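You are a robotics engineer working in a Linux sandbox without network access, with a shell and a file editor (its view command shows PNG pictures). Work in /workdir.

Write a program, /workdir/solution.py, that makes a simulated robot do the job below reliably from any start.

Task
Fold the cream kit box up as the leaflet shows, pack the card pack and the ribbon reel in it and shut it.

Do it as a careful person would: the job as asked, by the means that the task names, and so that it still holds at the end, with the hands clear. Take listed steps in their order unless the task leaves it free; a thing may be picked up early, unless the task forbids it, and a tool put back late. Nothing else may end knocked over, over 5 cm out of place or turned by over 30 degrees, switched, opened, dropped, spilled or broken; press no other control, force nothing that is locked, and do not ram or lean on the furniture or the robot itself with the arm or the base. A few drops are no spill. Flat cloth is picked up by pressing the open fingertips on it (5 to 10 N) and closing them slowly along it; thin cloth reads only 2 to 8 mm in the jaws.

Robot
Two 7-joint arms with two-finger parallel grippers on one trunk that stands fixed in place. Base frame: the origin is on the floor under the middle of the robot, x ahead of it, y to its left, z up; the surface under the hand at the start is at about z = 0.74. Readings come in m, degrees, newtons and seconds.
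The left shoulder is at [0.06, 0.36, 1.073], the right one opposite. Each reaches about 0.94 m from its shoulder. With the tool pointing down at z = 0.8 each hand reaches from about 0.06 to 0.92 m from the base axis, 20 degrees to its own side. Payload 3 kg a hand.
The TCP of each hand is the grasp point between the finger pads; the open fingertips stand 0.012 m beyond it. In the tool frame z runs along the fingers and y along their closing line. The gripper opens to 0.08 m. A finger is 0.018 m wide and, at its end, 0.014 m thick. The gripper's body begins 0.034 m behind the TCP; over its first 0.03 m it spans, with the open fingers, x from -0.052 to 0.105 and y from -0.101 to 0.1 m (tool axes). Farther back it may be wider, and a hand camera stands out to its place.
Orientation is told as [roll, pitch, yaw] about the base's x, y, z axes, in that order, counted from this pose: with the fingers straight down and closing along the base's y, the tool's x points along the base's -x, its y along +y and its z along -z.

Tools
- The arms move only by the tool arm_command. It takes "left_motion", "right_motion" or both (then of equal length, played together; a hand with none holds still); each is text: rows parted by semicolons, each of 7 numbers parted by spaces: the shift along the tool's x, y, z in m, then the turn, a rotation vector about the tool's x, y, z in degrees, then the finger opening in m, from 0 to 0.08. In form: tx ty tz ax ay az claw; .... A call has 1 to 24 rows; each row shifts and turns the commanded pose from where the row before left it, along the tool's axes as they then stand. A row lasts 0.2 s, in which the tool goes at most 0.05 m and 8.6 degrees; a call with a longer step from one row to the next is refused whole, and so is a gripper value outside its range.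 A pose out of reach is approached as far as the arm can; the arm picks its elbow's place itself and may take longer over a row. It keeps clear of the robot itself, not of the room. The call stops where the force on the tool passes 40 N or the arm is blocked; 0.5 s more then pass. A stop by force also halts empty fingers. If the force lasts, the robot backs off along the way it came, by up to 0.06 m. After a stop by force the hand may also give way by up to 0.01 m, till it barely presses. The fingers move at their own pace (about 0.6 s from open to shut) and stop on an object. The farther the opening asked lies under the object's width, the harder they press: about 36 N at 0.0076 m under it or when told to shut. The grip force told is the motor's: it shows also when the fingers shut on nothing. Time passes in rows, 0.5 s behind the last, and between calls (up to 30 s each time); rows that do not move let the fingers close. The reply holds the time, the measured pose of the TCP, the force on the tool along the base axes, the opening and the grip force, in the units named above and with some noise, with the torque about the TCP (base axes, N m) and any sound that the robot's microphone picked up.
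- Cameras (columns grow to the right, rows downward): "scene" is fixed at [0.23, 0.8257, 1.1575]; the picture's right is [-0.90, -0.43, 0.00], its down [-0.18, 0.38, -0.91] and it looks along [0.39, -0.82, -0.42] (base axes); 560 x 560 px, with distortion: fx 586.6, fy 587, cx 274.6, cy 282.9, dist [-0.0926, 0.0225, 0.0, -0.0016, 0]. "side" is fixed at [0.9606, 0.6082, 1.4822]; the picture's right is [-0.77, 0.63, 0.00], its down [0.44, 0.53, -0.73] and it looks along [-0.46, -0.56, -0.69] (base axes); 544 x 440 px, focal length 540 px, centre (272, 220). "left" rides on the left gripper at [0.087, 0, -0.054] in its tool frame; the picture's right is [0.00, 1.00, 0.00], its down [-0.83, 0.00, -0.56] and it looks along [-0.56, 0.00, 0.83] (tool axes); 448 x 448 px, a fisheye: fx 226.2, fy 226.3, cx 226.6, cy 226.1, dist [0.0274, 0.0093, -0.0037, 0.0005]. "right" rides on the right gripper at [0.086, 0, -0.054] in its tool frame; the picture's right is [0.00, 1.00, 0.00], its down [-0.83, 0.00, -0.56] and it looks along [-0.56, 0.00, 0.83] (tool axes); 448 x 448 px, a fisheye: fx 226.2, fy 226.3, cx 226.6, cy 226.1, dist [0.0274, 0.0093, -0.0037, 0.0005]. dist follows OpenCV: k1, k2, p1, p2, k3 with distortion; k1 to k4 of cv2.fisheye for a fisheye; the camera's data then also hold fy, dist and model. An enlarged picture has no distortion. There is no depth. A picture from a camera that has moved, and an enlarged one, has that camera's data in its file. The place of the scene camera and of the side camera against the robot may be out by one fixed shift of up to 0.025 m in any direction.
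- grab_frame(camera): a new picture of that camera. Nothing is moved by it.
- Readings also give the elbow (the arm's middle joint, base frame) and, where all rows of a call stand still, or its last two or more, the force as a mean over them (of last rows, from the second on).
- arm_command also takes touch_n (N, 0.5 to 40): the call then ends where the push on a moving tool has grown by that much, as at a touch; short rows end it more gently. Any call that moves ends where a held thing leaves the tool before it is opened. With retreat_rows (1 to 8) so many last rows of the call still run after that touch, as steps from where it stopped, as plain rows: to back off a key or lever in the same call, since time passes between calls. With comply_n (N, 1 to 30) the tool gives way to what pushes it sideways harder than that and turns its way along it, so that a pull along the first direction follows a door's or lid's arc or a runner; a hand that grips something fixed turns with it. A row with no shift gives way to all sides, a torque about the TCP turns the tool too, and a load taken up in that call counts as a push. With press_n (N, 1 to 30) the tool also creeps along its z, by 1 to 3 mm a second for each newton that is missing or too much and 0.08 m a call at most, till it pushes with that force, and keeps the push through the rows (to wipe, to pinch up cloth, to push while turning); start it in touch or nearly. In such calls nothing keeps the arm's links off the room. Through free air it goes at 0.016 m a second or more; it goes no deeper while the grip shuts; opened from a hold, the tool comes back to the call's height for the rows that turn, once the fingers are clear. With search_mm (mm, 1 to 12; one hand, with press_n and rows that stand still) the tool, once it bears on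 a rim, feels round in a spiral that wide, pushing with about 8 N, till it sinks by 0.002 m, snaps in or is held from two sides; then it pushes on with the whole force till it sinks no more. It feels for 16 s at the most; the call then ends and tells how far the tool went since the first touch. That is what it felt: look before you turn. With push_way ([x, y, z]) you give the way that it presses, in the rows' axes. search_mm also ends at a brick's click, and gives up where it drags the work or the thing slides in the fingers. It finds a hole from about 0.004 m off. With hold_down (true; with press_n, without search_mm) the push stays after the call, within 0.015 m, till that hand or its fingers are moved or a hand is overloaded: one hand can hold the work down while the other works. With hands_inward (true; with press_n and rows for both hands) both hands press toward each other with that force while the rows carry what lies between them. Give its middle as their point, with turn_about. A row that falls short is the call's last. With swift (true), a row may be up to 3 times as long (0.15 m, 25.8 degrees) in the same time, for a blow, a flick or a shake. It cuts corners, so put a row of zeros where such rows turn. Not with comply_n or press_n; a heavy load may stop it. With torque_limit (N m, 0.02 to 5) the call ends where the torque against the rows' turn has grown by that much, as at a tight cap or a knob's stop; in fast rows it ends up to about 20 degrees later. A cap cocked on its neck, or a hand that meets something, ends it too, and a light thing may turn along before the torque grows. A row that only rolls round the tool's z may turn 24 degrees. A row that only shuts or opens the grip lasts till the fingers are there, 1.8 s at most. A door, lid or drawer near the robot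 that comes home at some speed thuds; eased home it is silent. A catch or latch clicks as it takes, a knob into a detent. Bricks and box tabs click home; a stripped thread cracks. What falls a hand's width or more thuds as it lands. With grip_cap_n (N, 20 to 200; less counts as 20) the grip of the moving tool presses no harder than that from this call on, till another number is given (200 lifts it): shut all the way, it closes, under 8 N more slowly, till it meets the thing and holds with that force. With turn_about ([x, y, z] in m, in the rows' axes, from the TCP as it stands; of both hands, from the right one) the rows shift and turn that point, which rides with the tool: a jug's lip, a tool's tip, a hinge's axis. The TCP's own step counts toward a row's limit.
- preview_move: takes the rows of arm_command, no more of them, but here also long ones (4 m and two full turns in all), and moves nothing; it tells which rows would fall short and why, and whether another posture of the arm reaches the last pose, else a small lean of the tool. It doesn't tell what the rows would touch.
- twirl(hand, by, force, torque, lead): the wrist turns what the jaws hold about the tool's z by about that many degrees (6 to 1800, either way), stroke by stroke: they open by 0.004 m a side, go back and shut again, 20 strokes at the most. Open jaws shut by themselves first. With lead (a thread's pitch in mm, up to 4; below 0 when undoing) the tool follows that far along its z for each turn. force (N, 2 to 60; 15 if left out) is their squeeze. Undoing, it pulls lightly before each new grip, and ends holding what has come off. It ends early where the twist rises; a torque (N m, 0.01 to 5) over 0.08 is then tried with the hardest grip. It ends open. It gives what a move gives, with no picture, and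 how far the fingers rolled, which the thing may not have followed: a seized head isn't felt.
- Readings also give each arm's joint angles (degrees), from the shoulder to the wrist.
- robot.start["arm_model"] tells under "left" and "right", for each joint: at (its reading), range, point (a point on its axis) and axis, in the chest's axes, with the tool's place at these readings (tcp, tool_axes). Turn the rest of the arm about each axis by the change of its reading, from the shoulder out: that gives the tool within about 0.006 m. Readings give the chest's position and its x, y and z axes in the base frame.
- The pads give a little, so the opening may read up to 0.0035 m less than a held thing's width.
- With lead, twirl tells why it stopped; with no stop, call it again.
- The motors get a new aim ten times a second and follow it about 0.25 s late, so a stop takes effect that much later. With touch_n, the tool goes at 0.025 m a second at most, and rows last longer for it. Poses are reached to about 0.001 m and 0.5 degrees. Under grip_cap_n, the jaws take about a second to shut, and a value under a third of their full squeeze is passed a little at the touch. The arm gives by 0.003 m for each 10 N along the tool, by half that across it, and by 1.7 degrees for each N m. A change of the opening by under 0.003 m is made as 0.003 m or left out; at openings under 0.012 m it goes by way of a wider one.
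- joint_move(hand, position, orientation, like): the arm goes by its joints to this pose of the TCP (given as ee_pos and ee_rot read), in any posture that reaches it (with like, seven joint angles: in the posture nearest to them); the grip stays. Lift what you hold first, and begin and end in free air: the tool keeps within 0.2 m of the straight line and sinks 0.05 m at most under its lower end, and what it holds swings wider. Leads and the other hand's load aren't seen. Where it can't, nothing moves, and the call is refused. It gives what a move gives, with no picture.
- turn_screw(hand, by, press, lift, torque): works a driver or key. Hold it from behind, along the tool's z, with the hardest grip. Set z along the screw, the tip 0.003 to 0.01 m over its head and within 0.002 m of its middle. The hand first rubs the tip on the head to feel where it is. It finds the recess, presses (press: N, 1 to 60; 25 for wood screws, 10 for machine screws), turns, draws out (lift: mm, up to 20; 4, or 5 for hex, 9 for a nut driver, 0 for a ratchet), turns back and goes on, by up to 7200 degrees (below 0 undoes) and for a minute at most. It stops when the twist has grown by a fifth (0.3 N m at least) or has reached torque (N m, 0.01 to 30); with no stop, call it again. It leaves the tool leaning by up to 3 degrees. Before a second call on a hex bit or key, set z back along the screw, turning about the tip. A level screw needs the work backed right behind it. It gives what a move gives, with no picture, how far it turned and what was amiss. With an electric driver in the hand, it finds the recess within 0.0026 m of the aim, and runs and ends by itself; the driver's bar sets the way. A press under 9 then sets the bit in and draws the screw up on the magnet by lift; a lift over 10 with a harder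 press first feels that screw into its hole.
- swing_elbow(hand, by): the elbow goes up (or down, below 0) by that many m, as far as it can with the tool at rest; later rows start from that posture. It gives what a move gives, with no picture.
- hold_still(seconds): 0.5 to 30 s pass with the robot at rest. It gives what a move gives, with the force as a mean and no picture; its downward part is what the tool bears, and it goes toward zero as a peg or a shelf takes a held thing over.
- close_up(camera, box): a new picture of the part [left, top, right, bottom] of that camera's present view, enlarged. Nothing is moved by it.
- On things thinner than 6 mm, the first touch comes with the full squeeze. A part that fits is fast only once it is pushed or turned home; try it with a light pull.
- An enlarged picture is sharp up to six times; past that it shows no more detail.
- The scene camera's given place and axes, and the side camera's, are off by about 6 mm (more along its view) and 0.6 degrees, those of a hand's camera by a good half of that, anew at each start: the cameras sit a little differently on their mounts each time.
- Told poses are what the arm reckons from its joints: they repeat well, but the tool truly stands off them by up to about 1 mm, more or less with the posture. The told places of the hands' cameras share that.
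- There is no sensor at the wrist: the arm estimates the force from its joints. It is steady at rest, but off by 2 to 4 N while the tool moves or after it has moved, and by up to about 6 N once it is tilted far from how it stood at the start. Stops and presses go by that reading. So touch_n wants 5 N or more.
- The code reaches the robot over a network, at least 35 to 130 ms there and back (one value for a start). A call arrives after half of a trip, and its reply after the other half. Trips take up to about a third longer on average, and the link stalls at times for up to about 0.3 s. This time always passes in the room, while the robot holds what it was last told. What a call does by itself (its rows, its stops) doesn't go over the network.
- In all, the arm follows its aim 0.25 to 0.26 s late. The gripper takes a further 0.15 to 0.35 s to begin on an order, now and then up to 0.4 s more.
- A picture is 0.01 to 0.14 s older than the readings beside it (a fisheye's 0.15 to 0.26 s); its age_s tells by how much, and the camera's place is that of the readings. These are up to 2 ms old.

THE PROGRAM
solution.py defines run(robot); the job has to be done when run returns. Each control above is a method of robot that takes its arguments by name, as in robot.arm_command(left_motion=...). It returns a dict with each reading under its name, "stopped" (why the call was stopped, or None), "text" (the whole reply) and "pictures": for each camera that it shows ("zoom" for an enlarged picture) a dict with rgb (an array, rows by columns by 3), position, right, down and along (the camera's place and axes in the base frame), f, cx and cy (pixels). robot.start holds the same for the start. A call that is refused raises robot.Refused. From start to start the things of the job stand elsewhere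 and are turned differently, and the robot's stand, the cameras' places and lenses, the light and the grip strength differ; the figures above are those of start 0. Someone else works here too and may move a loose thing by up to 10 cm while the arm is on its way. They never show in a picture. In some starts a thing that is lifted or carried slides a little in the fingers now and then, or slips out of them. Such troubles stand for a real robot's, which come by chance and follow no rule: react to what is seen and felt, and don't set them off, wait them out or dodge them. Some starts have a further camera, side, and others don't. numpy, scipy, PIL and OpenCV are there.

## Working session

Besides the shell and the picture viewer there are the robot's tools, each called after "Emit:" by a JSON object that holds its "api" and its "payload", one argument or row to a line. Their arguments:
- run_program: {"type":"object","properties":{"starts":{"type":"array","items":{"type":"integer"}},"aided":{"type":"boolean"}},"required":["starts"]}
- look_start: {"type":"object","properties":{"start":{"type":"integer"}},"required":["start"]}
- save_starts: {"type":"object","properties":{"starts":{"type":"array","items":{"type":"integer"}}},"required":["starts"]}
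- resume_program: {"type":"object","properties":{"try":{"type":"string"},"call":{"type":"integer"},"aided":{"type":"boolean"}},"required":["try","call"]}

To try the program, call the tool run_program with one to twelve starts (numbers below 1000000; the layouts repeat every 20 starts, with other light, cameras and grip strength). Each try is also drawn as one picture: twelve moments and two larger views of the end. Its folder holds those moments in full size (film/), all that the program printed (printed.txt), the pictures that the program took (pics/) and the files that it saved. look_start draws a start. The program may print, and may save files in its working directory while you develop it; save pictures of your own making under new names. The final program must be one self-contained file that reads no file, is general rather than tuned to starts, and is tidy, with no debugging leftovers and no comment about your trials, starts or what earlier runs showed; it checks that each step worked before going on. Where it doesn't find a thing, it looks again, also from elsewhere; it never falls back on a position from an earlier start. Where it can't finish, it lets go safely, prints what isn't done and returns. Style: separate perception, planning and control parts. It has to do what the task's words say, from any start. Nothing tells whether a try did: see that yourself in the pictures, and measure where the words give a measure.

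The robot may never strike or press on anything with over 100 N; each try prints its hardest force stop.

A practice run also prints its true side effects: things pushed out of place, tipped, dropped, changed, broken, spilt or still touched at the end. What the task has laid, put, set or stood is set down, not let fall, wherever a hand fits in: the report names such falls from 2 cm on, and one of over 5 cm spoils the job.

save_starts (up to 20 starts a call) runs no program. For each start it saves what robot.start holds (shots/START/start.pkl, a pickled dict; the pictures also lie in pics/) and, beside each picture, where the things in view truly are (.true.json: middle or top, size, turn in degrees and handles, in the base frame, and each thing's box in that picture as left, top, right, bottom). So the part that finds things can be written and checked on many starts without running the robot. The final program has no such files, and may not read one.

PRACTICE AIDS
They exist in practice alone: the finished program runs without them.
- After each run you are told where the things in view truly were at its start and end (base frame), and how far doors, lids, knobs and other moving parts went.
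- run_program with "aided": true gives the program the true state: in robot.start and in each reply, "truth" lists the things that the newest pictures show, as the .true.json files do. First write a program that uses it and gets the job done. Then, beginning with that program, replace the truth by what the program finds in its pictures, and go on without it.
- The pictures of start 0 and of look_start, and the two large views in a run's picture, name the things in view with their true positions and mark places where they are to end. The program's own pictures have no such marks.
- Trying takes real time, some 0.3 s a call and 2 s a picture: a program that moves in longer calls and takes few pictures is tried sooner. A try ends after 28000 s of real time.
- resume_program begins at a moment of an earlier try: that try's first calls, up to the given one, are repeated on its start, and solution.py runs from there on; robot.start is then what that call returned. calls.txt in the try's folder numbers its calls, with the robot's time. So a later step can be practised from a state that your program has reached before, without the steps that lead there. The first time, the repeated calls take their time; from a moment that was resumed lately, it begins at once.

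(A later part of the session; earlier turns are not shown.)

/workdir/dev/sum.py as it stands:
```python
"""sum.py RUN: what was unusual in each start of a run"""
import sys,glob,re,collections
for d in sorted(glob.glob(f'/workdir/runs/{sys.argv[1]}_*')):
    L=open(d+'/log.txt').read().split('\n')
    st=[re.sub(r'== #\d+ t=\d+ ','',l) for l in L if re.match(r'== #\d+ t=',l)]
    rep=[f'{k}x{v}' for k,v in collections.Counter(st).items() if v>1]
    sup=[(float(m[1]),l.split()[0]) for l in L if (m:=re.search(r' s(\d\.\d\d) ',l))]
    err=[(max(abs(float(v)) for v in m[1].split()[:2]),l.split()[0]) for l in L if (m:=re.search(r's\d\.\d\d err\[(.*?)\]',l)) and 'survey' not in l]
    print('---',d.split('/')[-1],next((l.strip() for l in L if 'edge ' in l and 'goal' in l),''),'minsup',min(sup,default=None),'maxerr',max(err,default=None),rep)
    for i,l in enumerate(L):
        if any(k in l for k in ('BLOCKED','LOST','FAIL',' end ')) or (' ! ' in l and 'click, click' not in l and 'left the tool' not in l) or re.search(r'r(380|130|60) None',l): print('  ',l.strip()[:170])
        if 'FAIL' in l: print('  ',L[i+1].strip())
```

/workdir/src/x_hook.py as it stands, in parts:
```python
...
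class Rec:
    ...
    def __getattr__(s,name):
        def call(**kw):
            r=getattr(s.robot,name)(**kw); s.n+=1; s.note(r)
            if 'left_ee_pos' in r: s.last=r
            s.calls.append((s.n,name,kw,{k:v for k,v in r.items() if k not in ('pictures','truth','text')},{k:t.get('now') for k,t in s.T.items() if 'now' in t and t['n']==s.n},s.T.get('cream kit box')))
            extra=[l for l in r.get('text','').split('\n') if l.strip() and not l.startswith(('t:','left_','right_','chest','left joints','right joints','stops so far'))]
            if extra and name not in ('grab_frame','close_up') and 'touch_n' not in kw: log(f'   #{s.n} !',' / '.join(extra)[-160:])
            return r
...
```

```bash
cd /workdir; cat src/e_job.py
```

```text
# ======================================================================================
# Control: the job, stage by stage
# ======================================================================================

ATTEMPTS = 5
SIDES = (FAR, NEAR)
BITE_HEIGHTS = (-1.0, 0.7, -1.5, 0.0, 1.2)
WALL_SPRUNG_BACK = {"front wall": 52, "wall top": 47, "inner wall": 65}
LID_SPRUNG_BACK = {"back wall": 49, "lid": 40, "flap": 58}

Stage = namedtuple("Stage", "what action done usual")


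class Packer:
    """Each stage starts and ends with both hands parked, where their cameras see the whole box."""

    def __init__(self, robot):
        self.arms = Arms(robot)
        self.eyes = Eyes(robot, self.arms)
        self.box = self.table = self.goal = None
        self.holder = None
        self.attempt = 0

    # ---- moving and looking, in the box frame

    def move(self, hand, path, **options):
        return self.arms.move({hand: [self.box.to_world(pose) for pose in path]}, **options)

    def travel(self, hand, *path, step=40.0):
        return self.arms.travel({hand: [self.box.to_world(pose) for pose in path]}, step)

    def ready(self, hand, *path, elbow=0):
        for pose in path:
            self.travel(hand, pose)
            self.arms.set_elbow(hand, elbow)

    def force(self, hand):
        return self.arms.force(hand) @ self.box.axes

    def angle(self, *names):
        return sum(self.box.angles[name] for name in names)

    def below(self, kind, least):
        """The sides on which that kind of panel is folded by less than least."""
        return [side for side in SIDES if self.angle(part(kind, side)) < least]

    def look(self, usual=None):
        """Follows the box through the small shifts that working on it causes."""
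        box = self.eyes.follow(self.box, usual or {}, self.holder)
        if box is None:
            raise Blocked("the box is not where it was")
        self.box = box

    def withdraw(self):
        for hand in sorted(HANDS, key=lambda hand: hand == self.holder):
            self.arms.withdraw(hand)
        self.holder = None

    def park(self):
        poses = parked_poses(self.box)
        for _ in range(4):
            with suppress(Blocked):
                self.withdraw()
                for share in (0.6, 1.0):
                    self.arms.travel({hand: [on_the_way(hand, self.arms.aim[hand], poses[hand], share)]
                                      for hand in HANDS})
                    for hand in HANDS:
                        self.arms.set_elbow(hand, 0)
                return
            if self.holder is None:
                for hand in (RIGHT, LEFT):
                    self.arms.unwind(hand, moved(poses[hand], 30 * Z))
        raise Unfinished("the hands cannot be drawn back")

    def inspect(self, usual):
        box = self.eyes.find_box(self.box, usual)
        if box is None:
            self.arms.travel({hand: [pose] for hand, pose in survey_views().items()})
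            box = self.eyes.find_box(self.box, usual)
            if box is None:
                raise Unfinished("the box is out of sight")
        shifted = np.linalg.norm(box.origin - self.box.origin) > 25
        self.box = box
        if shifted:
            self.park()
            self.box = self.eyes.find_box(box, usual) or box

    # ---- skills

    def approach(self, hand, above, pose):
        """Comes down gently, in case something stands in the way."""
        self.travel(hand, above)
        if not self.move(hand, [pose], step=10, touch_n=10):
            raise Blocked("something is in the way")

    def bear_down(self, hand, force, tare):
        self.holder = hand
        self.arms.bear_down(hand, force, tare)

    def hold(self, spot):
        self.approach(spot.hand, spot.pose(62), spot.pose(8))
        self.move(spot.hand, [spot.pose(2)], settle=2)
        self.bear_down(spot.hand, spot.force, self.arms.force(spot.hand))

    def feel(self, panel, points, **options):
        """Moves the fingers in a panel's plane; tells where they are then, and the force on them."""
        hand = panel.hand
        self.move(hand, [panel.pose(*point) for point in points], settle=2, **options)
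        return panel.point_of(self.box.from_world(self.arms.pose(hand))), panel.in_plane(self.force(hand))

    def bite(self, panel, push, stops=(9, 18, 30, 48), ramp=10):
        """Raises a flat panel: the fingers push on its cut edge and carry it up by friction."""
        hand, length = panel.hand, panel.length
        self.travel(hand, panel.above(70))
        self.look()
        self.travel(hand, panel.above(10))
        _, tare = self.feel(panel, [(length + 7, 10)])
        aim = vec(length - 3, BITE_HEIGHTS[self.attempt])
        point, force = self.feel(panel, [(length + 6, aim[1] + 0.5), aim], step=4)
        for _ in range(3):
            missing = push - (force - tare)[0]
            if missing < 2:
                break
            aim[0] -= min(0.36 * missing, 4)
            point, force = self.feel(panel, [aim])
        offset = vec(point[0] - length, aim[1])
        squeeze, angle = point[0] - aim[0], 0
        for stop in stops:
            point, force = self.feel(panel, [(*offset + panel.underside(a, length) - squeeze * heading(a) * (1, 0.8),
                                              np.interp(a, (1, 9), (-2, ramp))) for a in blend(angle, stop, 10)])
            wanted = push * (1 - max(0, stop - 20) / 90)
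            squeeze += np.clip(0.3 * (wanted - (force - tare) @ heading(stop)), -2.5, 2.5)
            angle = stop
        self.move(hand, [panel.above(point[1] + 4)], step=10)
        self.travel(hand, panel.above(80))

    def sweep(self, panel, top, dwell=10):
        """Feels for a raised panel's edge, folds the panel past its place and lets the crease set."""
        approach = panel.approach()
        self.travel(panel.hand, panel.pose(*approach[0]), step=20)
        point, _ = self.feel(panel, approach[1:], step=4)
        over, back = panel.sweep(top, point[0])
        self.move(panel.hand, over, step=10, settle=2)
        self.arms.wait(dwell)
        self.travel(panel.hand, *back, step=20)

    def bite_and_sweep(self, panel, top, dwell=10):
        if self.angle(panel.name) < RAISED:
            self.bite(panel, 9)
        self.travel(panel.hand, panel.above(80))
        self.look({panel.name: 18})
        self.sweep(panel, top, dwell)

    def fold_ear(self, hand, side, end, top=147):
        self.travel(hand, ear_pose(side, end, 0, 65, 16))
        self.travel(hand, ear_pose(side, end, 0, 15, 16), step=20)
        self.move(hand, [ear_pose(side, end, 0, 15, back) for back in (10, 5, 0)]
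                  + [ear_pose(side, end, angle) for angle in blend(0, top, 19)], settle=2)
        self.arms.wait(8)
        self.travel(hand, *[ear_pose(side, end, angle) for angle in blend(top, 45, 7)], ear_pose(side, end, 45, 85))

    def nudge_side(self, side):
        """Stands a side up again after its ears have pulled it back."""
        self.travel(LEFT, nudge_pose(side, 108, 90))
        self.move(LEFT, [nudge_pose(side, 108, 42), nudge_pose(side, HALF_X, 42)], step=20, settle=2)
        self.travel(LEFT, nudge_pose(side, 104, 42), nudge_pose(side, 104, 90), step=20)

    # ---- the stages

    def survey(self):
        """Finds the blank, calibrates the hand cameras on it and maps the table."""
        for shift in (0, 60, -50):
            self.arms.travel({hand: [moved(pose, shift * X)] for hand, pose in survey_views().items()})
            box = self.eyes.find_blank()
            if box is None:
                continue
            for views in calibration_views(box):
                self.arms.travel({hand: [pose] for hand, pose in views.items()})
                self.eyes.add_views()
            self.box = self.eyes.calibrate(box)
            if self.box is not None:
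                self.table = self.eyes.map_table(self.box)
                self.goal = choose_place(self.table)
                return
        raise Unfinished("the flat box is out of sight")

    def in_place(self, leniency=1):
        return np.all(np.abs(self.box.place - self.goal) < leniency * vec(6, 6, 2))

    def slide_blank(self):
        """Pushes the flat blank by two of its corners, the fingertips just above the table."""
        corners = pushing_poses(self.box, self.goal)

        def paths(places, z):
            return {hand: [self.box.placed(*place).to_world(drawn_up(corners[hand], z)) for place in places]
                    for hand in HANDS}

        self.arms.travel(paths([self.box.place], 110))
        self.arms.travel(paths([self.box.place], 50))
        self.look()
        self.arms.travel(paths([self.box.place], 28))
        if not self.arms.move(paths([self.box.place], 5), step=5, touch_n=8):
            raise Blocked("something is in the way")
        self.arms.travel(paths([self.box.place], 1), step=5)
        route = slide_route(self.table, self.box.place, self.goal)
        for first in range(0, len(route), 14):
            self.arms.travel(paths(route[first:first + 14], 1))
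        self.box = self.box.placed(*self.goal)
        self.arms.travel(paths([self.goal], 100))

    def raise_edges(self):
        if max(self.box.angles.values()) < RAISED and not self.in_place(2):
            self.slide_blank()
            return
        self.ready(LEFT, at((0, 170, 150), attitude(45)))
        self.ready(RIGHT, at((0, -180, 130), DOWN, 0.0))
        self.hold(ON_BASE)
        if self.angle("wall top", "inner wall") < 1.5 * RAISED:
            self.bite(FRONT_EDGE, 14, (10, 22, 36, 55, 72), ramp=-2)
            self.look({"inner wall": 25})
        for side in self.below("side", RAISED):
            panel = SIDE_EDGES[side]
            aside = at((side * 160, -120, 90), panel.axes)
            self.ready(RIGHT, at((0, -150, 90), panel.axes))
            self.travel(RIGHT, aside)
            self.bite(panel, 10)
            self.travel(RIGHT, aside)
            self.box = self.box.folded({panel.name: 18})

    def hold_lid(self, spot):
        self.ready(LEFT, at((0, 220, 150), attitude(45)))
        self.hold(spot)

    def stand_sides(self):
        self.hold_lid(ON_LID)
        for side in self.below("side", STANDING)[::-1]:
            panel = SIDE_FACES[side]
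            self.travel(RIGHT, at((side * 60, -20, 100), panel.axes, 0.0), panel.above(80))
            self.look()
            self.sweep(panel, 153)
            self.box = self.box.folded({panel.name: 86})
        self.travel(RIGHT, at((60, -60, 110), DOWN))

    def fold_front_ears(self):
        self.hold_lid(ON_LID)
        self.look()
        for side in self.below("front ear", STANDING):
            self.ready(RIGHT, at((0, -110, 100), attitude(90), 0.0))
            self.fold_ear(RIGHT, side, -1)

    def fold_back_ears(self):
        self.hold(ON_FRONT_WALL)
        self.look()
        for side in self.below("back ear", STANDING)[::-1]:
            self.ready(LEFT, at((0, 110, 100), attitude(-90), 0.0))
            self.fold_ear(LEFT, side, 1)
        self.ready(LEFT, at((0, 110, 100), attitude(-90), 0.0))
        for side in self.below("side", UPRIGHT):
            self.nudge_side(side)

    def raise_front_wall(self):
        axes = attitude(90, 0, 31)
        self.ready(RIGHT, at((-30, -150, 120), DOWN))
        self.ready(LEFT, at((40, 160, 140), attitude(45)))
        self.approach(LEFT, at((HALF_X + 2, 35, 80), axes, 40.0), at((HALF_X + 2, 35, 38), axes))
        tare = self.arms.force(LEFT)
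        self.arms.jaws(LEFT, 0.0)
        self.arms.resync(LEFT)
        self.bear_down(LEFT, 22, tare)
        self.look({"far side": 90})
        under, up, back = scoop_paths()
        self.travel(RIGHT, under[0])
        self.move(RIGHT, under[1:], step=15)
        self.move(RIGHT, up, settle=2)
        self.arms.wait(6)
        self.travel(RIGHT, *back)

    def astride(self, y, z, gap, step=40.0, settle=4):
        self.arms.insist({RIGHT: [self.box.to_world(astride_front(y, z, gap))]}, step=step, settle=settle)

    def pinch_walls(self):
        """Closes the jaws round both walls in steps, so that the hand stays centred if they stall.

        The inner fingertip keeps to the inner wall's face: on its cut edge it would jam.
        """
        self.astride(-72, 31, 34)
        for _ in range(10):
            gap = max(self.arms.pose(RIGHT).gap - 6, 12.5)
            self.astride(-68, 11 + 0.6 * gap, gap)
            if gap == 12.5:
                return
        raise Blocked("the inner wall does not give way")

    def press_tabs(self, pose, force, tare):
        """The gripper's body presses on the wall's top, with a given force, until both tabs have clicked."""
        inward = toward_shoulder(RIGHT, self.box.origin) @ self.box.axes
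        for _ in range(12):
            self.arms.insist({RIGHT: [self.box.to_world(pose)]}, settle=3)
            if self.arms.clicks >= 2:
                return
            missing = force - (self.force(RIGHT) - tare)
            shift = np.clip(-missing * (0.08, 0.15, 0.28), (-0.7, -0.7, -2.2), 0.7)
            pose = moved(pose, shift - 0.4 * shift[2] * inward * (missing[2] < 25))

    def lock_tabs(self, tare):
        """A pinch brings the tabs over their slots. If the wall's top is too steep to give way in
        the pinch, the inner finger alone guides them."""
        self.astride(-68, 18, 7)
        self.arms.wait(6)
        self.press_tabs(astride_front(-68.5, 15, 7), vec(0, 2, 27), tare)
        if self.arms.clicks < 2:
            self.astride(-70.5, 18, 12)
            self.press_tabs(astride_front(-72.5, 15, 12), vec(0, 7, 29), tare)
        self.astride(-71.5, 18, 14)

    def lock_front_wall(self):
        self.ready(RIGHT, at((0, -170, 125), DOWN))
        tare = self.force(RIGHT)
        self.hold_lid(ON_LID_ROOT)
        self.look()
        path = second_roll_path() if self.angle("wall top", "inner wall") > 70 else roll_path()
        self.travel(RIGHT, moved(path[0], 80 * Z), path[0])
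        self.move(RIGHT, path[1:], settle=2)
        self.astride(-78, 32, ROLL_GAP, step=6, settle=2)
        self.arms.clicks, self.box = 0, self.box.folded(WALL_SPRUNG_BACK)
        self.pinch_walls()
        for _ in range(3):
            if self.arms.clicks < 2:
                self.lock_tabs(tare)
        self.astride(-104, 18, WIDE_OPEN)
        self.astride(-80, 18, WIDE_OPEN, step=10, settle=0)

    def fold_far_wing(self):
        self.ready(LEFT, at((120, 270, 140), DOWN, 0.0))
        self.ready(RIGHT, at((-30, -40, 150), attitude(59)), BESIDE_WING[FAR].pose(100))
        self.hold(BESIDE_WING[FAR])
        self.bite_and_sweep(WINGS[FAR], 151)

    def fold_near_wing(self):
        self.ready(LEFT, at((70, 290, 150), attitude(36), 30.0))
        self.hold(BESIDE_WING[NEAR])
        self.ready(RIGHT, at((-110, 40, 150), attitude(150), 0.0), WINGS[NEAR].above(80), elbow=15)
        self.bite_and_sweep(WINGS[NEAR], 151)
        self.travel(RIGHT, at((-130, 40, 140), attitude(180)))

    def crease_flap(self):
        self.ready(LEFT, FLAP_EDGE.above(110))
        self.ready(RIGHT, at((-15, 110, 130), BESIDE_FLAP.axes))
        self.hold(BESIDE_FLAP)
        self.bite_and_sweep(FLAP_EDGE, 103, dwell=4)

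    def raise_back_wall(self):
        self.ready(RIGHT, bar_on_rim_pose(85), elbow=18)
        self.approach(RIGHT, bar_on_rim_pose(45), bar_on_rim_pose(8))
        tare = self.arms.force(RIGHT)
        self.move(RIGHT, [bar_on_rim_pose(-8)], touch_n=6)
        self.arms.resync(RIGHT)
        self.bear_down(RIGHT, 23, tare)
        self.look()
        if self.angle("back wall") < RAISED:
            self.approach(LEFT, wing_grip_pose(0, 0, height=80)._replace(gap=30.0), wing_grip_pose(0, 0))
            self.arms.jaws(LEFT, 0.0)
            self.move(LEFT, [wing_grip_pose(wall, min(4, 0.4 * wall), min(0.5, wall / 10))
                             for wall in blend(0, 44, 20)], settle=2)
            self.arms.wait(5)
            self.move(LEFT, [wing_grip_pose(wall, 1) for wall in blend(44, 16, 7)], settle=2)
            self.arms.jaws(LEFT, 30.0)
            self.arms.resync(LEFT)
            self.travel(LEFT, wing_grip_pose(16, 1, height=90), at((60, 290, 150), attitude(-90, 0, 10)))
        self.travel(LEFT, at((0, 290, 150), attitude(-90, 0, 25), 0.0), at((0, 260, 40), attitude(-90, 0, 35)))
        up, back = lid_raising_paths()
        self.move(LEFT, up, step=10, settle=2)
        self.arms.wait(8)
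        self.travel(LEFT, *back)

    def see_thing(self, name, around, reach):
        self.eyes.views([RIGHT])
        return self.eyes.find_thing(name, around, reach)

    def seek(self, name):
        """Looks over the table for a thing, then hovers over it until it is seen right below."""
        for shift in ((0, 0, 0), (110, -50, 0), (-80, -60, 0), (0, 120, 30)):
            self.arms.travel({RIGHT: [moved(survey_views()[RIGHT], vec(*shift))]})
            thing = self.see_thing(name, vec(560, -70, TABLE_Z + BOARD + GOODS_HEIGHT), 380)
            for _ in range(4):
                if thing is None:
                    break
                self.arms.travel({RIGHT: [over_thing(thing, 70, GOODS[name].width + 18)]})
                self.arms.set_elbow(RIGHT, 0)
                last, thing = thing, self.see_thing(name, thing.top, 130)
                if thing and np.linalg.norm(thing.top - last.top) < 8 and heading(thing.yaw - last.yaw)[0] > 0.97:
                    return thing
        raise Blocked(f"the {name} is out of sight")

    def lower(self, pose, slack):
        """Lowers the right hand toward a pose until it touches; True if that is within slack of it."""
        for _ in range(3):
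            self.arms.move({RIGHT: [pose]}, step=2.5, touch_n=6)
            self.arms.resync(RIGHT)
            if self.arms.aim[RIGHT].position[2] - pose.position[2] < slack:
                return True
        return False

    def carry(self, *path):
        if not self.arms.travel({RIGHT: path}, step=25):
            raise Blocked("the thing has slipped out")

    def take(self, name, thing):
        """Feels for the surface beside a thing and closes the jaws on it; gives the pose of the grip."""
        self.arms.travel({RIGHT: [over_thing(thing, 32)]})
        if not self.lower(over_thing(thing, -2), BOARD + 7):
            raise Blocked("something is in the way")
        felt = self.arms.aim[RIGHT].position[2] - TIP - TABLE_Z
        on_rim = felt > 5.5 and reaches_over(self.box, thing)
        grip = over_thing(thing, felt if on_rim else GRIP_HEIGHT + BOARD * (felt > 5.5))
        self.arms.travel({RIGHT: [grip]})
        self.arms.jaws(RIGHT, GOODS[name].width - 8)
        if abs(self.arms.pose(RIGHT).gap - GOODS[name].width + 1) > 5:
            raise Blocked("the jaws have missed the thing")
        return grip

    def grip_error(self, name):
        """The level shift that puts the held thing's middle where the fingertips are."""
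        hand = self.arms.aim[RIGHT]
        tips = hand.position + TIP * hand.axes[:, 2]
        held = self.see_thing(name, tips + (GOODS_HEIGHT - GRIP_HEIGHT) * Z, 60)
        return np.clip((tips - held.top) * (1, 1, 0), -12, 12) if held else np.zeros(3)

    def pack(self, name):
        """Sets a thing on its seat in the tray; puts it back if something is in the way there."""
        thing = self.seek(name)
        inside = self.box.covers(thing.top)
        if name == REEL and not inside and (reaches_over(self.box, thing) or self.attempt == 3):
            thing = thing._replace(yaw=90.0)
        grip = self.take(name, thing)
        near, onward = carrying_paths(name, inside)
        near = [over_thing(thing, 42), *map(self.box.to_world, near)]
        self.carry(*near)
        shift = self.grip_error(name)
        *onward, seat = (moved(self.box.to_world(pose), shift) for pose in onward + [seat_pose(name, -3)])
        self.carry(*onward)
        if not self.lower(seat, 14):
            self.carry(*(near + onward)[::-1])
            self.lower(moved(grip, -3 * Z), 14)
        self.arms.jaws(RIGHT, GOODS[name].width + 8)

    def in_tray(self, name):
        """Whether a thing lies near its seat, where it is clear of the lid's flap and wings."""
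        seat = SEATS[name]
        top = self.box.origin + self.box.axes @ vec(seat.x, seat.y, CARD + GOODS_HEIGHT)
        thing = self.eyes.find_thing(name, top, 70)
        return thing is not None and np.all(np.abs((thing.top - top) @ self.box.axes)[:2] < seat.play)

    def shut_lid(self):
        self.ready(RIGHT, ON_FRONT_CORNER.pose(62))
        self.hold(ON_FRONT_CORNER)
        self.look()
        fold, enter, lower, home = closing_paths(self.angle("lid"))
        self.ready(LEFT, at((CUP_X, 280, 200), DOWN, CUP_GAP))
        self.travel(LEFT, at((CUP_X, 250, 170), fold[0].axes), fold[0])
        tare, self.box = self.force(LEFT), self.box.folded(LID_SPRUNG_BACK)
        self.move(LEFT, fold[1:], settle=2)
        self.move(LEFT, enter, settle=2)
        if (self.force(LEFT) - tare)[2] > 15:
            self.travel(LEFT, *(fold + enter)[:15:-1])
            raise Blocked("the flap has not gone in")
        self.move(LEFT, lower, settle=2)
        self.arms.ease_off(RIGHT)
        start = self.arms.aim[RIGHT]
        self.arms.travel({RIGHT: [moved(start, 10 * Z), moved(start, self.box.axes @ vec(0, -50, 14))]}, step=10)
        self.holder = None
        self.travel(RIGHT, at((-30, -250, 120), attitude(90)))
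        self.move(LEFT, home, settle=2)
        self.arms.wait(10)

    def stages(self):
        def both(kind, angle):
            return {part(kind, side): angle for side in SIDES}

        def packing(name):
            return Stage("pack the " + name, lambda: self.pack(name), lambda: self.in_tray(name), {})

        angle, below = self.angle, self.below
        return [
            Stage("slide the blank within easy reach", self.slide_blank, self.in_place, {}),
            Stage("raise the edges of the walls", self.raise_edges,
                  lambda: not below("side", RAISED) and angle("wall top", "inner wall") >= 1.5 * RAISED,
                  {**both("side", 18), "inner wall": 25}),
            Stage("stand the sides up", self.stand_sides, lambda: not below("side", STANDING),
                  {**both("side", 86), **both("front ear", -8), **both("back ear", -8)}),
            Stage("fold the front ears in", self.fold_front_ears, lambda: not below("front ear", STANDING),
                  {**both("side", 80), **both("front ear", 86)}),
            Stage("fold the back ears in", self.fold_back_ears,
                  lambda: not below("back ear", STANDING) and not below("side", UPRIGHT - 3),
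                  {**both("side", 88), **both("back ear", 86)}),
            Stage("raise the front wall", self.raise_front_wall, lambda: angle("front wall") >= 32,
                  {"front wall": 46}),
            Stage("roll the front wall in and lock its tabs", self.lock_front_wall,
                  lambda: angle("front wall") >= 84 and self.arms.clicks > 0,
                  {"front wall": 90, "wall top": 88, "inner wall": 92, **both("side", 89), **both("front ear", 90)}),
            Stage("fold the lid's far wing", self.fold_far_wing, lambda: angle("far wing") >= 82, {"far wing": 88}),
            Stage("fold the lid's near wing", self.fold_near_wing, lambda: angle("near wing") >= 82,
                  {"near wing": 88}),
            Stage("crease the lid's flap", self.crease_flap, lambda: angle("flap") >= 42, {"flap": 58}),
            Stage("raise the back wall", self.raise_back_wall, lambda: angle("back wall") >= 33,
                  {"back wall": 43, "flap": 49, **both("wing", 88)}),
            packing(PACK),
            packing(REEL),
            Stage("shut the lid", self.shut_lid, lambda: angle("back wall", "lid") >= 174,
                  {"back wall": 88, "lid": 92, "flap": 86})]

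    def carry_out(self, stage):
        for self.attempt in range(ATTEMPTS):
            if stage.done():
                return
            with suppress(Blocked, self.arms.robot.Refused):
                stage.action()
            self.park()
            self.inspect(stage.usual)
        if not stage.done():
            raise Unfinished(f"it did not work in {ATTEMPTS} attempts")


def run(robot):
    packer = Packer(robot)
    stages = packer.stages()
    try:
        packer.survey()
        packer.park()
        packer.inspect({})
        while stages:
            packer.carry_out(stages[0])
            stages.pop(0)
    except (Unfinished, Blocked, robot.Refused) as trouble:
        with suppress(Blocked, robot.Refused):
            packer.withdraw()
        print(f"Not done: {'; '.join(stage.what for stage in stages)}. Reason: {trouble}.")
```

```bash
cd /workdir; sed -i "s/'left joints','right joints','stops so far'))\]/'left joints','right joints','stops so far','head'))]/" src/x_hook.py; sed -i "s/L=open(d+'\/log.txt').read().split('\\\\n')/L=[l for l in open(d+'\/log.txt').read().split('\\\\n') if 'head pan' not in l]/" dev/sum.py; grep -n "head" src/x_hook.py dev/sum.py | cut -c1-200; cat src/c_planning.py
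```

```text
src/x_hook.py:21:            extra=[l for l in r.get('text','').split('\n') if l.strip() and not l.startswith(('t:','left_','right_','chest','left joints','right joints','stops so far','head'))]
dev/sum.py:4:    L=[l for l in open(d+'/log.txt').read().split('\n') if 'head pan' not in l]

# ======================================================================================
# Planning: where the blank is to lie, and the hands' paths in the box frame
# ======================================================================================

EASY_PLACE = vec(485, 90, 0)
EASY_SPREAD = vec(40, 50, 8)


def outline_points(spacing=12.0):
    """Points along all panel borders of the flat blank."""
    points = []
    for panel in PANELS.values():
        for first, last in zip(panel.outline, np.roll(panel.outline, -1, axis=0)):
            points.append(blend(first, last, 1 + int(np.linalg.norm(last - first) / spacing)))
    return np.vstack(points)


def on_table(places, points):
    """World x, y of box-frame points, for each place (x, y, yaw) of the box."""
    places = np.atleast_2d(places)
    cos, sin = heading(places[:, 2])[:, :, None]
    return np.stack([places[:, :1] + cos * points[:, 0] - sin * points[:, 1],
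                     places[:, 1:2] + sin * points[:, 0] + cos * points[:, 1]], axis=-1)


def choose_place(table):
    """The place nearest to the arms' easiest one that leaves room for the blank and the fingers.

    The base has to lie on the table and the right hand has to reach the far side and the near wing.
    A finger cannot get at an edge of the card that lies just behind the table's edge.
    """
    needed = np.vstack([outline_points(), blend((-75, INNER_END - 48), (15, INNER_END - 42), 10),
                        blend((0, FLAP_HINGE + FLAP + 55), (65, FLAP_HINGE + FLAP + 32), 6),
                        blend((HALF_X + WALL + 29, -70), (HALF_X + WALL + 29, 230), 20)])
    borne = np.array([(-HALF_X - 20, -120), (-HALF_X - 20, 240)])
    farthest = np.array([(153, 18), (-140, 187)])
    near_edges = np.array([(-HALF_X - WALL, -40), (-WING_HINGE - WING, 187)])
    grid = np.meshgrid(np.arange(400, 620, 5), np.arange(20, 200, 5), np.arange(-12, 13, 3))
    places = np.stack(grid, axis=-1).reshape(-1, 3).astype(float)
    faults = (8 - table.room(on_table(places, needed)),
              table.near_edge - on_table(places, borne)[..., 0],
              np.linalg.norm(on_table(places, farthest) - SHOULDERS[RIGHT][:2], axis=-1) - 795,
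              (12 - np.abs(on_table(places, near_edges)[..., 0] - table.near_edge - 4)) / 2)
    cost = (((places - EASY_PLACE) / EASY_SPREAD) ** 2).sum(axis=1)
    return places[np.argmin(cost + sum(np.maximum(fault, 0).max(axis=1) for fault in faults))]


def slide_route(table, start, goal):
    """Places from start to goal; x, y and yaw change early or late, whichever leaves most room."""
    def worth(powers):
        room = table.room(on_table(route(powers), outline_points())).min(axis=1)
        return np.minimum(room, 15).mean() + min(room.min(), 8) - 0.1 * np.abs(np.log(powers)).sum()

    def route(powers):
        return start + (goal - start) * blend(0, 1, count)[:, None] ** powers

    count = int(max(np.linalg.norm((goal - start)[:2]) + 5.2 * abs(goal[2] - start[2]), 5) / 4)
    return route(max(product((1.0, 2.0), repeat=3), key=worth))


def in_notch(box, hand, side, x, y):
    """Closed fingers in a notch of the flat blank, leaning over it; more so close to the shoulder."""
    end = np.sign(y)
    notch = vec(side * (x + 2.5), y + 2.5 * end, 0)
    reach = np.linalg.norm((box.origin + box.axes @ notch - SHOULDERS[hand])[:2])
    lean = -18 if side == FAR else np.interp(reach, (220, 330), (25, 9))
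    return at(notch, attitude(0, lean, -4 * end), 0.0, (side * HALF_WIDTH, -end * THICKNESS, TIP))


def drawn_up(pose, height):
    """A pose raised by height: straight up at first, then along the fingers."""
    return moved(pose, min(height, 10) * Z + max(height - 10, 0) * pose.axes[:, 2] / pose.axes[2, 2])


def pushing_poses(box, goal):
    """A hand in a notch at each end of the blank, on the side that end is pushed from."""
    ends = np.array([(0, -130), (0, 240)])
    front, back = (on_table(goal, ends) - on_table(box.place, ends))[0] @ heading((box.yaw + goal[2]) / 2)
    right, left = (NEAR if own + other / 3 > 0 else FAR for own, other in ((front, back), (back, front)))
    return {RIGHT: in_notch(box, RIGHT, right, 84, -123), LEFT: in_notch(box, LEFT, left, 82.5, 235)}


def survey_views():
    """Poses from which the hand cameras overlook the table."""
    return {LEFT: Pose(vec(490, 270, TABLE_Z + 225), attitude(0, 20), WIDE_OPEN),
            RIGHT: Pose(vec(490, -130, TABLE_Z + 225), attitude(0, 20), WIDE_OPEN)}


def calibration_views(box):
    """Pairs of poses from which the hand cameras see the blank from different sides."""
    middle = vec(np.clip(box.x - 20, 450, 560), box.y, TABLE_Z + 170)
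    return [{LEFT: Pose(middle + 170 * Y, attitude(-90), None), RIGHT: Pose(middle - 130 * Y, attitude(90), None)},
            {LEFT: Pose(middle + 200 * Y, attitude(-180), None), RIGHT: Pose(middle - 100 * Y, attitude(180), None)}]


def parked_poses(box):
    """Poses within easy reach from which the hand cameras see the whole box."""
    poses = {LEFT: at((0, 230, 210), attitude(-70), WIDE_OPEN), RIGHT: at((0, -110, 160), attitude(90), WIDE_OPEN)}
    for hand, pose in poses.items():
        pose = box.to_world(pose)
        reach = (pose.position - SHOULDERS[hand]) * (1, 1, 0)
        poses[hand] = moved(pose, unit(reach) * np.clip(np.linalg.norm(reach), 290, 790) - reach)
    return poses


# Crease angles from which on a panel counts as raised, standing or upright.
RAISED, STANDING, UPRIGHT = 10.0, 74.0, 85.0


class Spot(namedtuple("Spot", "hand point axes gap force")):
    """A place where a hand presses on the box to hold it down."""

    def pose(self, height):
        lowest = HALF_WIDTH * abs(self.axes[2, 0]) + (self.gap / 2 + THICKNESS) * abs(self.axes[2, 1])
        return at(vec(*self.point) + (lowest + height) * Z, self.axes, self.gap)


ON_BASE = Spot(LEFT, (0, 40, CARD), attitude(90, 0, 37), WIDE_OPEN, 24)
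ON_LID = Spot(LEFT, (0, 155, CARD), attitude(90, 0, 37), WIDE_OPEN, 24)
ON_LID_ROOT = Spot(LEFT, (0, 145, CARD), attitude(90, 0, 30), WIDE_OPEN, 24)
ON_FRONT_WALL = Spot(RIGHT, (0, -108, CARD), attitude(90, 0, -17), WIDE_OPEN, 23)
BESIDE_WING = {FAR: Spot(RIGHT, (-55, 149, CARD), attitude(59, -19, -16), 58, 26),
               NEAR: Spot(LEFT, (45, 228, CARD), attitude(36, 24, 35), 30, 26)}
BESIDE_FLAP = Spot(RIGHT, (-15, 148, CARD), attitude(90, -8, -9), 40, 24)
ON_FRONT_CORNER = Spot(RIGHT, (-107, -68, RIM + 0.5), attitude(90, 0, -20), WIDE_OPEN, 23)


class LyingPanel:
    """Paths of closed fingers at a panel that lies on the table.

    Points are (u, z) in the upright plane across the crease: u outward from it, z up.
    """

    def __init__(self, hand, name, crease, length, yaw, lean=0.0, sweep_tilt=0.0):
        self.hand, self.name, self.length, self.sweep_tilt = hand, name, length, sweep_tilt
        self.crease, self.outward = vec(*crease, 0), PANELS[name].outward
        self.axes = turn(self.outward, lean) @ attitude(yaw)
        along_x, along_y, _ = np.round(self.outward @ self.axes)
        self.face = vec(-HALF_WIDTH * along_x, -THICKNESS * along_y, TIP)
        self.drop = (THICKNESS if along_x else HALF_WIDTH) * abs(heading(lean)[1])
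        self.floor = 3 + 2 * HALF_WIDTH * heading(sweep_tilt)[1]

    def pose(self, u, z, tilt=-2.0):
        axes = turn(np.cross(Z, self.outward), tilt) @ self.axes
        return at(self.crease + u * self.outward + (z + self.drop) * Z, axes, 0.0, self.face)

    def above(self, z):
        return self.pose(self.length + 7, z)

    def point_of(self, pose):
        point = pose.position + pose.axes @ self.face - self.crease
        return vec(point @ self.outward, point[2] - self.drop)

    def in_plane(self, vector):
        return vec(vector @ self.outward, vector[2])

    @staticmethod
    def underside(angle, radius):
        return vec(0, MID) + radius * heading(angle) + MID * heading(angle - 90)

    def approach(self):
        """Points from which the fingers come down and run into the raised edge."""
        return [(u, z, self.sweep_tilt) for u, z in ((self.length + 7, 15), (self.length + 5, self.floor),
                                                     (0.96 * self.length - 3, self.floor))]

    def sweep(self, top, edge):
        """Paths that fold the panel to top, from the u at which its edge was felt, and that back off."""
        def poses(points):
            return [self.pose(u, z, self.sweep_tilt) for u, z in points]

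        radius, shift = self.length - 11, edge - 0.97 * self.length - 0.5
        lifting = [np.maximum(self.underside(angle, self.length) + (shift, angle / 10 - 10), (0, self.floor))
                   for angle in range(18, 61, 4)]
        upright = [(0.28 * self.length, radius), (MID, radius)]
        over = [self.underside(angle, radius) for angle in blend(90, top, 7)]
        back = [self.underside(angle, radius) for angle in blend(top, 90, 5)]
        return poses(lifting + upright + over), poses(back + [(self.length - 10, radius)]) + [self.above(80)]


FRONT_EDGE = LyingPanel(RIGHT, "wall top", (0, -121), 56.5, 0)
SIDE_EDGES = {FAR: LyingPanel(RIGHT, "far side", (HALF_X, -40), WALL, 0, 12),
              NEAR: LyingPanel(RIGHT, "near side", (-HALF_X, -40), WALL, 180, -12)}
SIDE_FACES = {FAR: LyingPanel(RIGHT, "far side", (HALF_X, 20), WALL, 0, 12),
              NEAR: LyingPanel(RIGHT, "near side", (-HALF_X, 30), WALL, 90)}
WINGS = {FAR: LyingPanel(LEFT, "far wing", (WING_HINGE, 207), WING, 0, -11, 15),
         NEAR: LyingPanel(RIGHT, "near wing", (-WING_HINGE, 187), WING, 180, -10, 14)}
FLAP_EDGE = LyingPanel(LEFT, "flap", (40, FLAP_HINGE), FLAP, -90, 18, 15)


def ear_pose(side, end, angle, height=15.0, back=0.0):
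    """Closed fingers against the outer face of an ear of a standing side; end is its sign of Y."""
    cos, sin = heading(angle)
    along, inward = vec(-side * sin, end * cos, 0), vec(-side * cos, -end * sin, 0)
    lead = max(0.0, 25 - angle)
    slant = turn(Y, 4 * side)
    spare = turn(Y, np.interp(angle, (10, 90), (24, 0)) if (side, end) == (NEAR, 1) else 0)
    yaw = np.degrees(np.arctan2(inward[1], inward[0])) + side * end * lead
    axes = spare @ slant @ turn(np.cross(inward, Z), 4) @ attitude(yaw)
    back += MID + THICKNESS * heading(lead)[1]
    point = 40 * along - back * inward + (height + 0.7 * lead) * Z
    return at(vec(side * HALF_X, end * EAR_HINGE, MID) + slant @ point, axes, 0.0, (-HALF_WIDTH, 0, TIP))


def nudge_pose(side, x, z):
    """Closed fingers outside a standing side, their back at x."""
    return at((side * x, 10, z), attitude(-90, -6 * side), 0.0, (0, -THICKNESS * side, TIP))


def inner_wall_point(wall, top, inner, distance):
    """(Y, z) on the inner wall's outer face, at the given creases, so far from its crease."""
    def along(angle):
        return heading(180 - angle)

    total = wall + top + inner
    return (vec(-HALF_Y, MID) + WALL * along(wall) + WALL_TOP * along(wall + top)
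            + distance * along(total) + MID * along(total - 90))


def through(keys, pose, count=5):
    """Poses along straight lines between key values of the arguments of pose."""
    return [pose(*values) for first, last in zip(keys, keys[1:]) for values in blend(first, last, count)]


SCOOP_X = -52.0


def scoop_pose(y, z, lean):
    return at((SCOOP_X, y, z), attitude(0, 0, -lean), WIDE_OPEN, (0, -WIDE_OPEN / 2, TIP))


def scoop_paths():
    """One open finger gets under the inner wall and stands the front wall up; then it backs off."""
    def pose(wall, top, inner, distance, lean):
        y, z = inner_wall_point(wall, top, inner, distance)
        return scoop_pose(y, max(z, 11), lean)

    up = [(0, 0, 15, 38, 38), (0, 8, 30, 18, 38), (14, 12, 32, 17, 38), (35, 12, 32, 17, 38),
          (62, 12, 32, 18, 34), (86, 14, 32, 20, 25)]
    return ([scoop_pose(-200, 60, 26), scoop_pose(-184, 11, 26), scoop_pose(-165, 11, 38)], through(up, pose),
            through([up[-1], (35, 10, 22, 20, 25)], pose) + [scoop_pose(-150, 100, 10)])


ROLL_GAP = 44.0


def roll_path():
    """The back of one finger pushes the inner wall over the front wall and down into the tray."""
    def pose(wall, top, inner, distance, lean):
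        return at((0, *inner_wall_point(wall, top, inner, distance)), attitude(0, 0, -lean), ROLL_GAP,
                  (0, ROLL_GAP / 2 + THICKNESS, TIP))

    keys = [(30, 5, 15, 36, 30), (30, 5, 15, 44, 30), (60, 9, 33, 44, 30), (84, 11, 40, 43, 24), (86, 18, 62, 39, 10)]
    return [pose(*keys[0])] + through(keys[1:], pose) + [astride_front(-80, 60, ROLL_GAP)]


def astride_front(y, z, gap, lean=0.0):
    """Fingers on both sides of the front wall, the outer one's pad at y."""
    return at((0, y, z), attitude(0, 0, -lean), gap, (0, -gap / 2, TIP))


def second_roll_path():
    """For an inner wall that already hangs over the tray: the outer finger stands the front wall up."""
    up = [astride_front(*inner_wall_point(wall, 0, 0, -16), WIDE_OPEN, 30) for wall in range(28, 89, 6)]
    return up + [astride_front(-70, 46, gap, 40) for gap in [WIDE_OPEN] + [ROLL_GAP] * 6] + [astride_front(-74, 46, 40)]


def lid_point(wall, lid, distance, outside=MID):
    """(Y, z) on the lid, so far from its crease and so far outside its middle plane."""
    return (vec(HALF_Y, MID) + WALL * heading(wall) + distance * heading(wall + lid)
            + outside * heading(wall + lid - 90))


def wing_grip_pose(wall, lid, stretch=0.0, height=26.0):
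    """Fingers round the far wing, as the back wall and the lid rise."""
    return at((83, *lid_point(wall, lid, 75 + stretch, -height)), attitude(-90, 0, 24 - wall - lid))


def behind_lid_pose(wall, lid, distance, lean):
    """Closed fingers against the lid's outer face."""
    point = lid_point(wall, lid, distance)
    if wall + lid + lean < 90:
        point = lid_point(wall, lid, LID) - (LID - distance) * heading(90 - lean)
    return at((0, *point), attitude(-90, 0, lean), 0.0, (-HALF_WIDTH, 0, TIP))


def lid_raising_paths():
    """Closed fingers get behind the lid and push the back wall upright; then they back off."""
    up = [(16, 0, 103, 35), (30, 2, 105, 45), (45, 3, 107, 45), (60, 4, 100, 38), (75, 4, 95, 28), (90, 6, 90, 18)]
    return ([behind_lid_pose(*up[0])] + through(up, behind_lid_pose),
            through([up[-1], (60, 4, 95, 38), (38, 2, 103, 48)], behind_lid_pose)
            + [at((0, 260, 100), attitude(-90, 0, 48))])


def bar_on_rim_pose(height):
    """The gripper's body across both sides of the tray, the closed fingers inside it."""
    cos, sin = heading(28)
    return at((0, 3, RIM - 46 * cos + 18 * sin + height), attitude(90, 0, -28), 0.0)


CUP_X, CUP_GAP = 45.0, 68.0


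def cup_pose(wall, lid, depth, slant):
    """Open fingers astride the flap's crease: one on the lid, depth from the crease, one on the flap."""
    return at((CUP_X, *lid_point(wall, lid, LID - depth)), attitude(0, 12, 180 - wall - lid - slant),
              CUP_GAP, (0, CUP_GAP / 2, TIP))


def cup_for(flap, distance):
    """The depth and slant at which the cup holds the flap at an angle, so far from its crease."""
    contact = distance * heading(-flap) + MID * heading(90 - flap)
    slant = np.degrees(np.arcsin((MID - contact[1]) / CUP_GAP))
    return CUP_GAP * heading(slant)[0] - contact[0], slant


def closing_paths(lid):
    """The cup folds the flap under the lid, puts its tip into the tray, lowers the lid and presses it home.

    A lid that is bent already is drawn farther forward first, so that its wings clear the ears.
    """
    if lid < 20:
        fold = [(38, 1, -25, 90), (39, 1, 16, 90), (54, 1, 18, 80), (73, 4, 20, 62), (90, 17, 20, 38), (90, 30, 24, 24),
                (90, 35, *cup_for(58, 27)), (90, 41, *cup_for(82, 30)), (88, 50, *cup_for(107, 33))]
    else:
        fold = [(36, 14, 20, 80), (38, 36, 20, 70), (55, 42, 20, 55), (74, 48, 20, 36), (86, 54, 20, 22),
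                (88, 54, *cup_for(62, 27)), (88, 53, *cup_for(84, 30)), (87, 55, *cup_for(107, 33))]
    enter = [fold[-1], (85, 61, *cup_for(108, 33)), (84, 69, *cup_for(108, 33)), (84, 76, *cup_for(107, 33)),
             (86, 78, *cup_for(105, 26))]
    lower = [enter[-1], (89, 79, *cup_for(102, 18)), (90, 79, 55, 10), (90, 84, 55, 6)]
    home = [lower[-1], (90, 87, 45, 6), (90, 89.5, 45, 6)]
    return [cup_pose(*fold[0])] + through(fold, cup_pose), *(through(keys, cup_pose) for keys in (enter, lower, home))


GRIP_HEIGHT = 8.5
Seat = namedtuple("Seat", "x y yaw play")
SEATS = {PACK: Seat(24, 3.5, 90, vec(13, 12)), REEL: Seat(-43, 3.5, 0, vec(12, 28))}


def gripping(yaw):
    """The pads lean, so that the reel's thin flange lies across their grooves and cannot lodge in one."""
    return turn(Z, yaw) @ attitude(0, 8)


def over_thing(thing, height, gap=None):
    """The hand over a thing, its fingertips at this height above the table."""
    return at((*thing.top[:2], TABLE_Z + height), gripping(thing.yaw), gap)


def reaches_over(box, thing):
    """Whether the gripper's body would lie over the tray when it takes a thing."""
    return any(box.covers(thing.top + reach * gripping(thing.yaw)[:, 1]) for reach in range(-110, 111, 20))


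def seat_pose(name, height, y=None):
    """The hand with a thing's bottom at this height over its seat in the tray, or before it at y."""
    seat = SEATS[name]
    return at((seat.x, seat.y if y is None else y, CARD + GRIP_HEIGHT + height), gripping(seat.yaw))


def carrying_paths(name, inside):
    """The paths to where the grip is checked, and on to just above the seat; over the front wall if need be."""
    if inside:
        return [], [seat_pose(name, 28)]
    return [seat_pose(name, 32, -140)], [seat_pose(name, 66, -135), seat_pose(name, 66), seat_pose(name, 28)]
```

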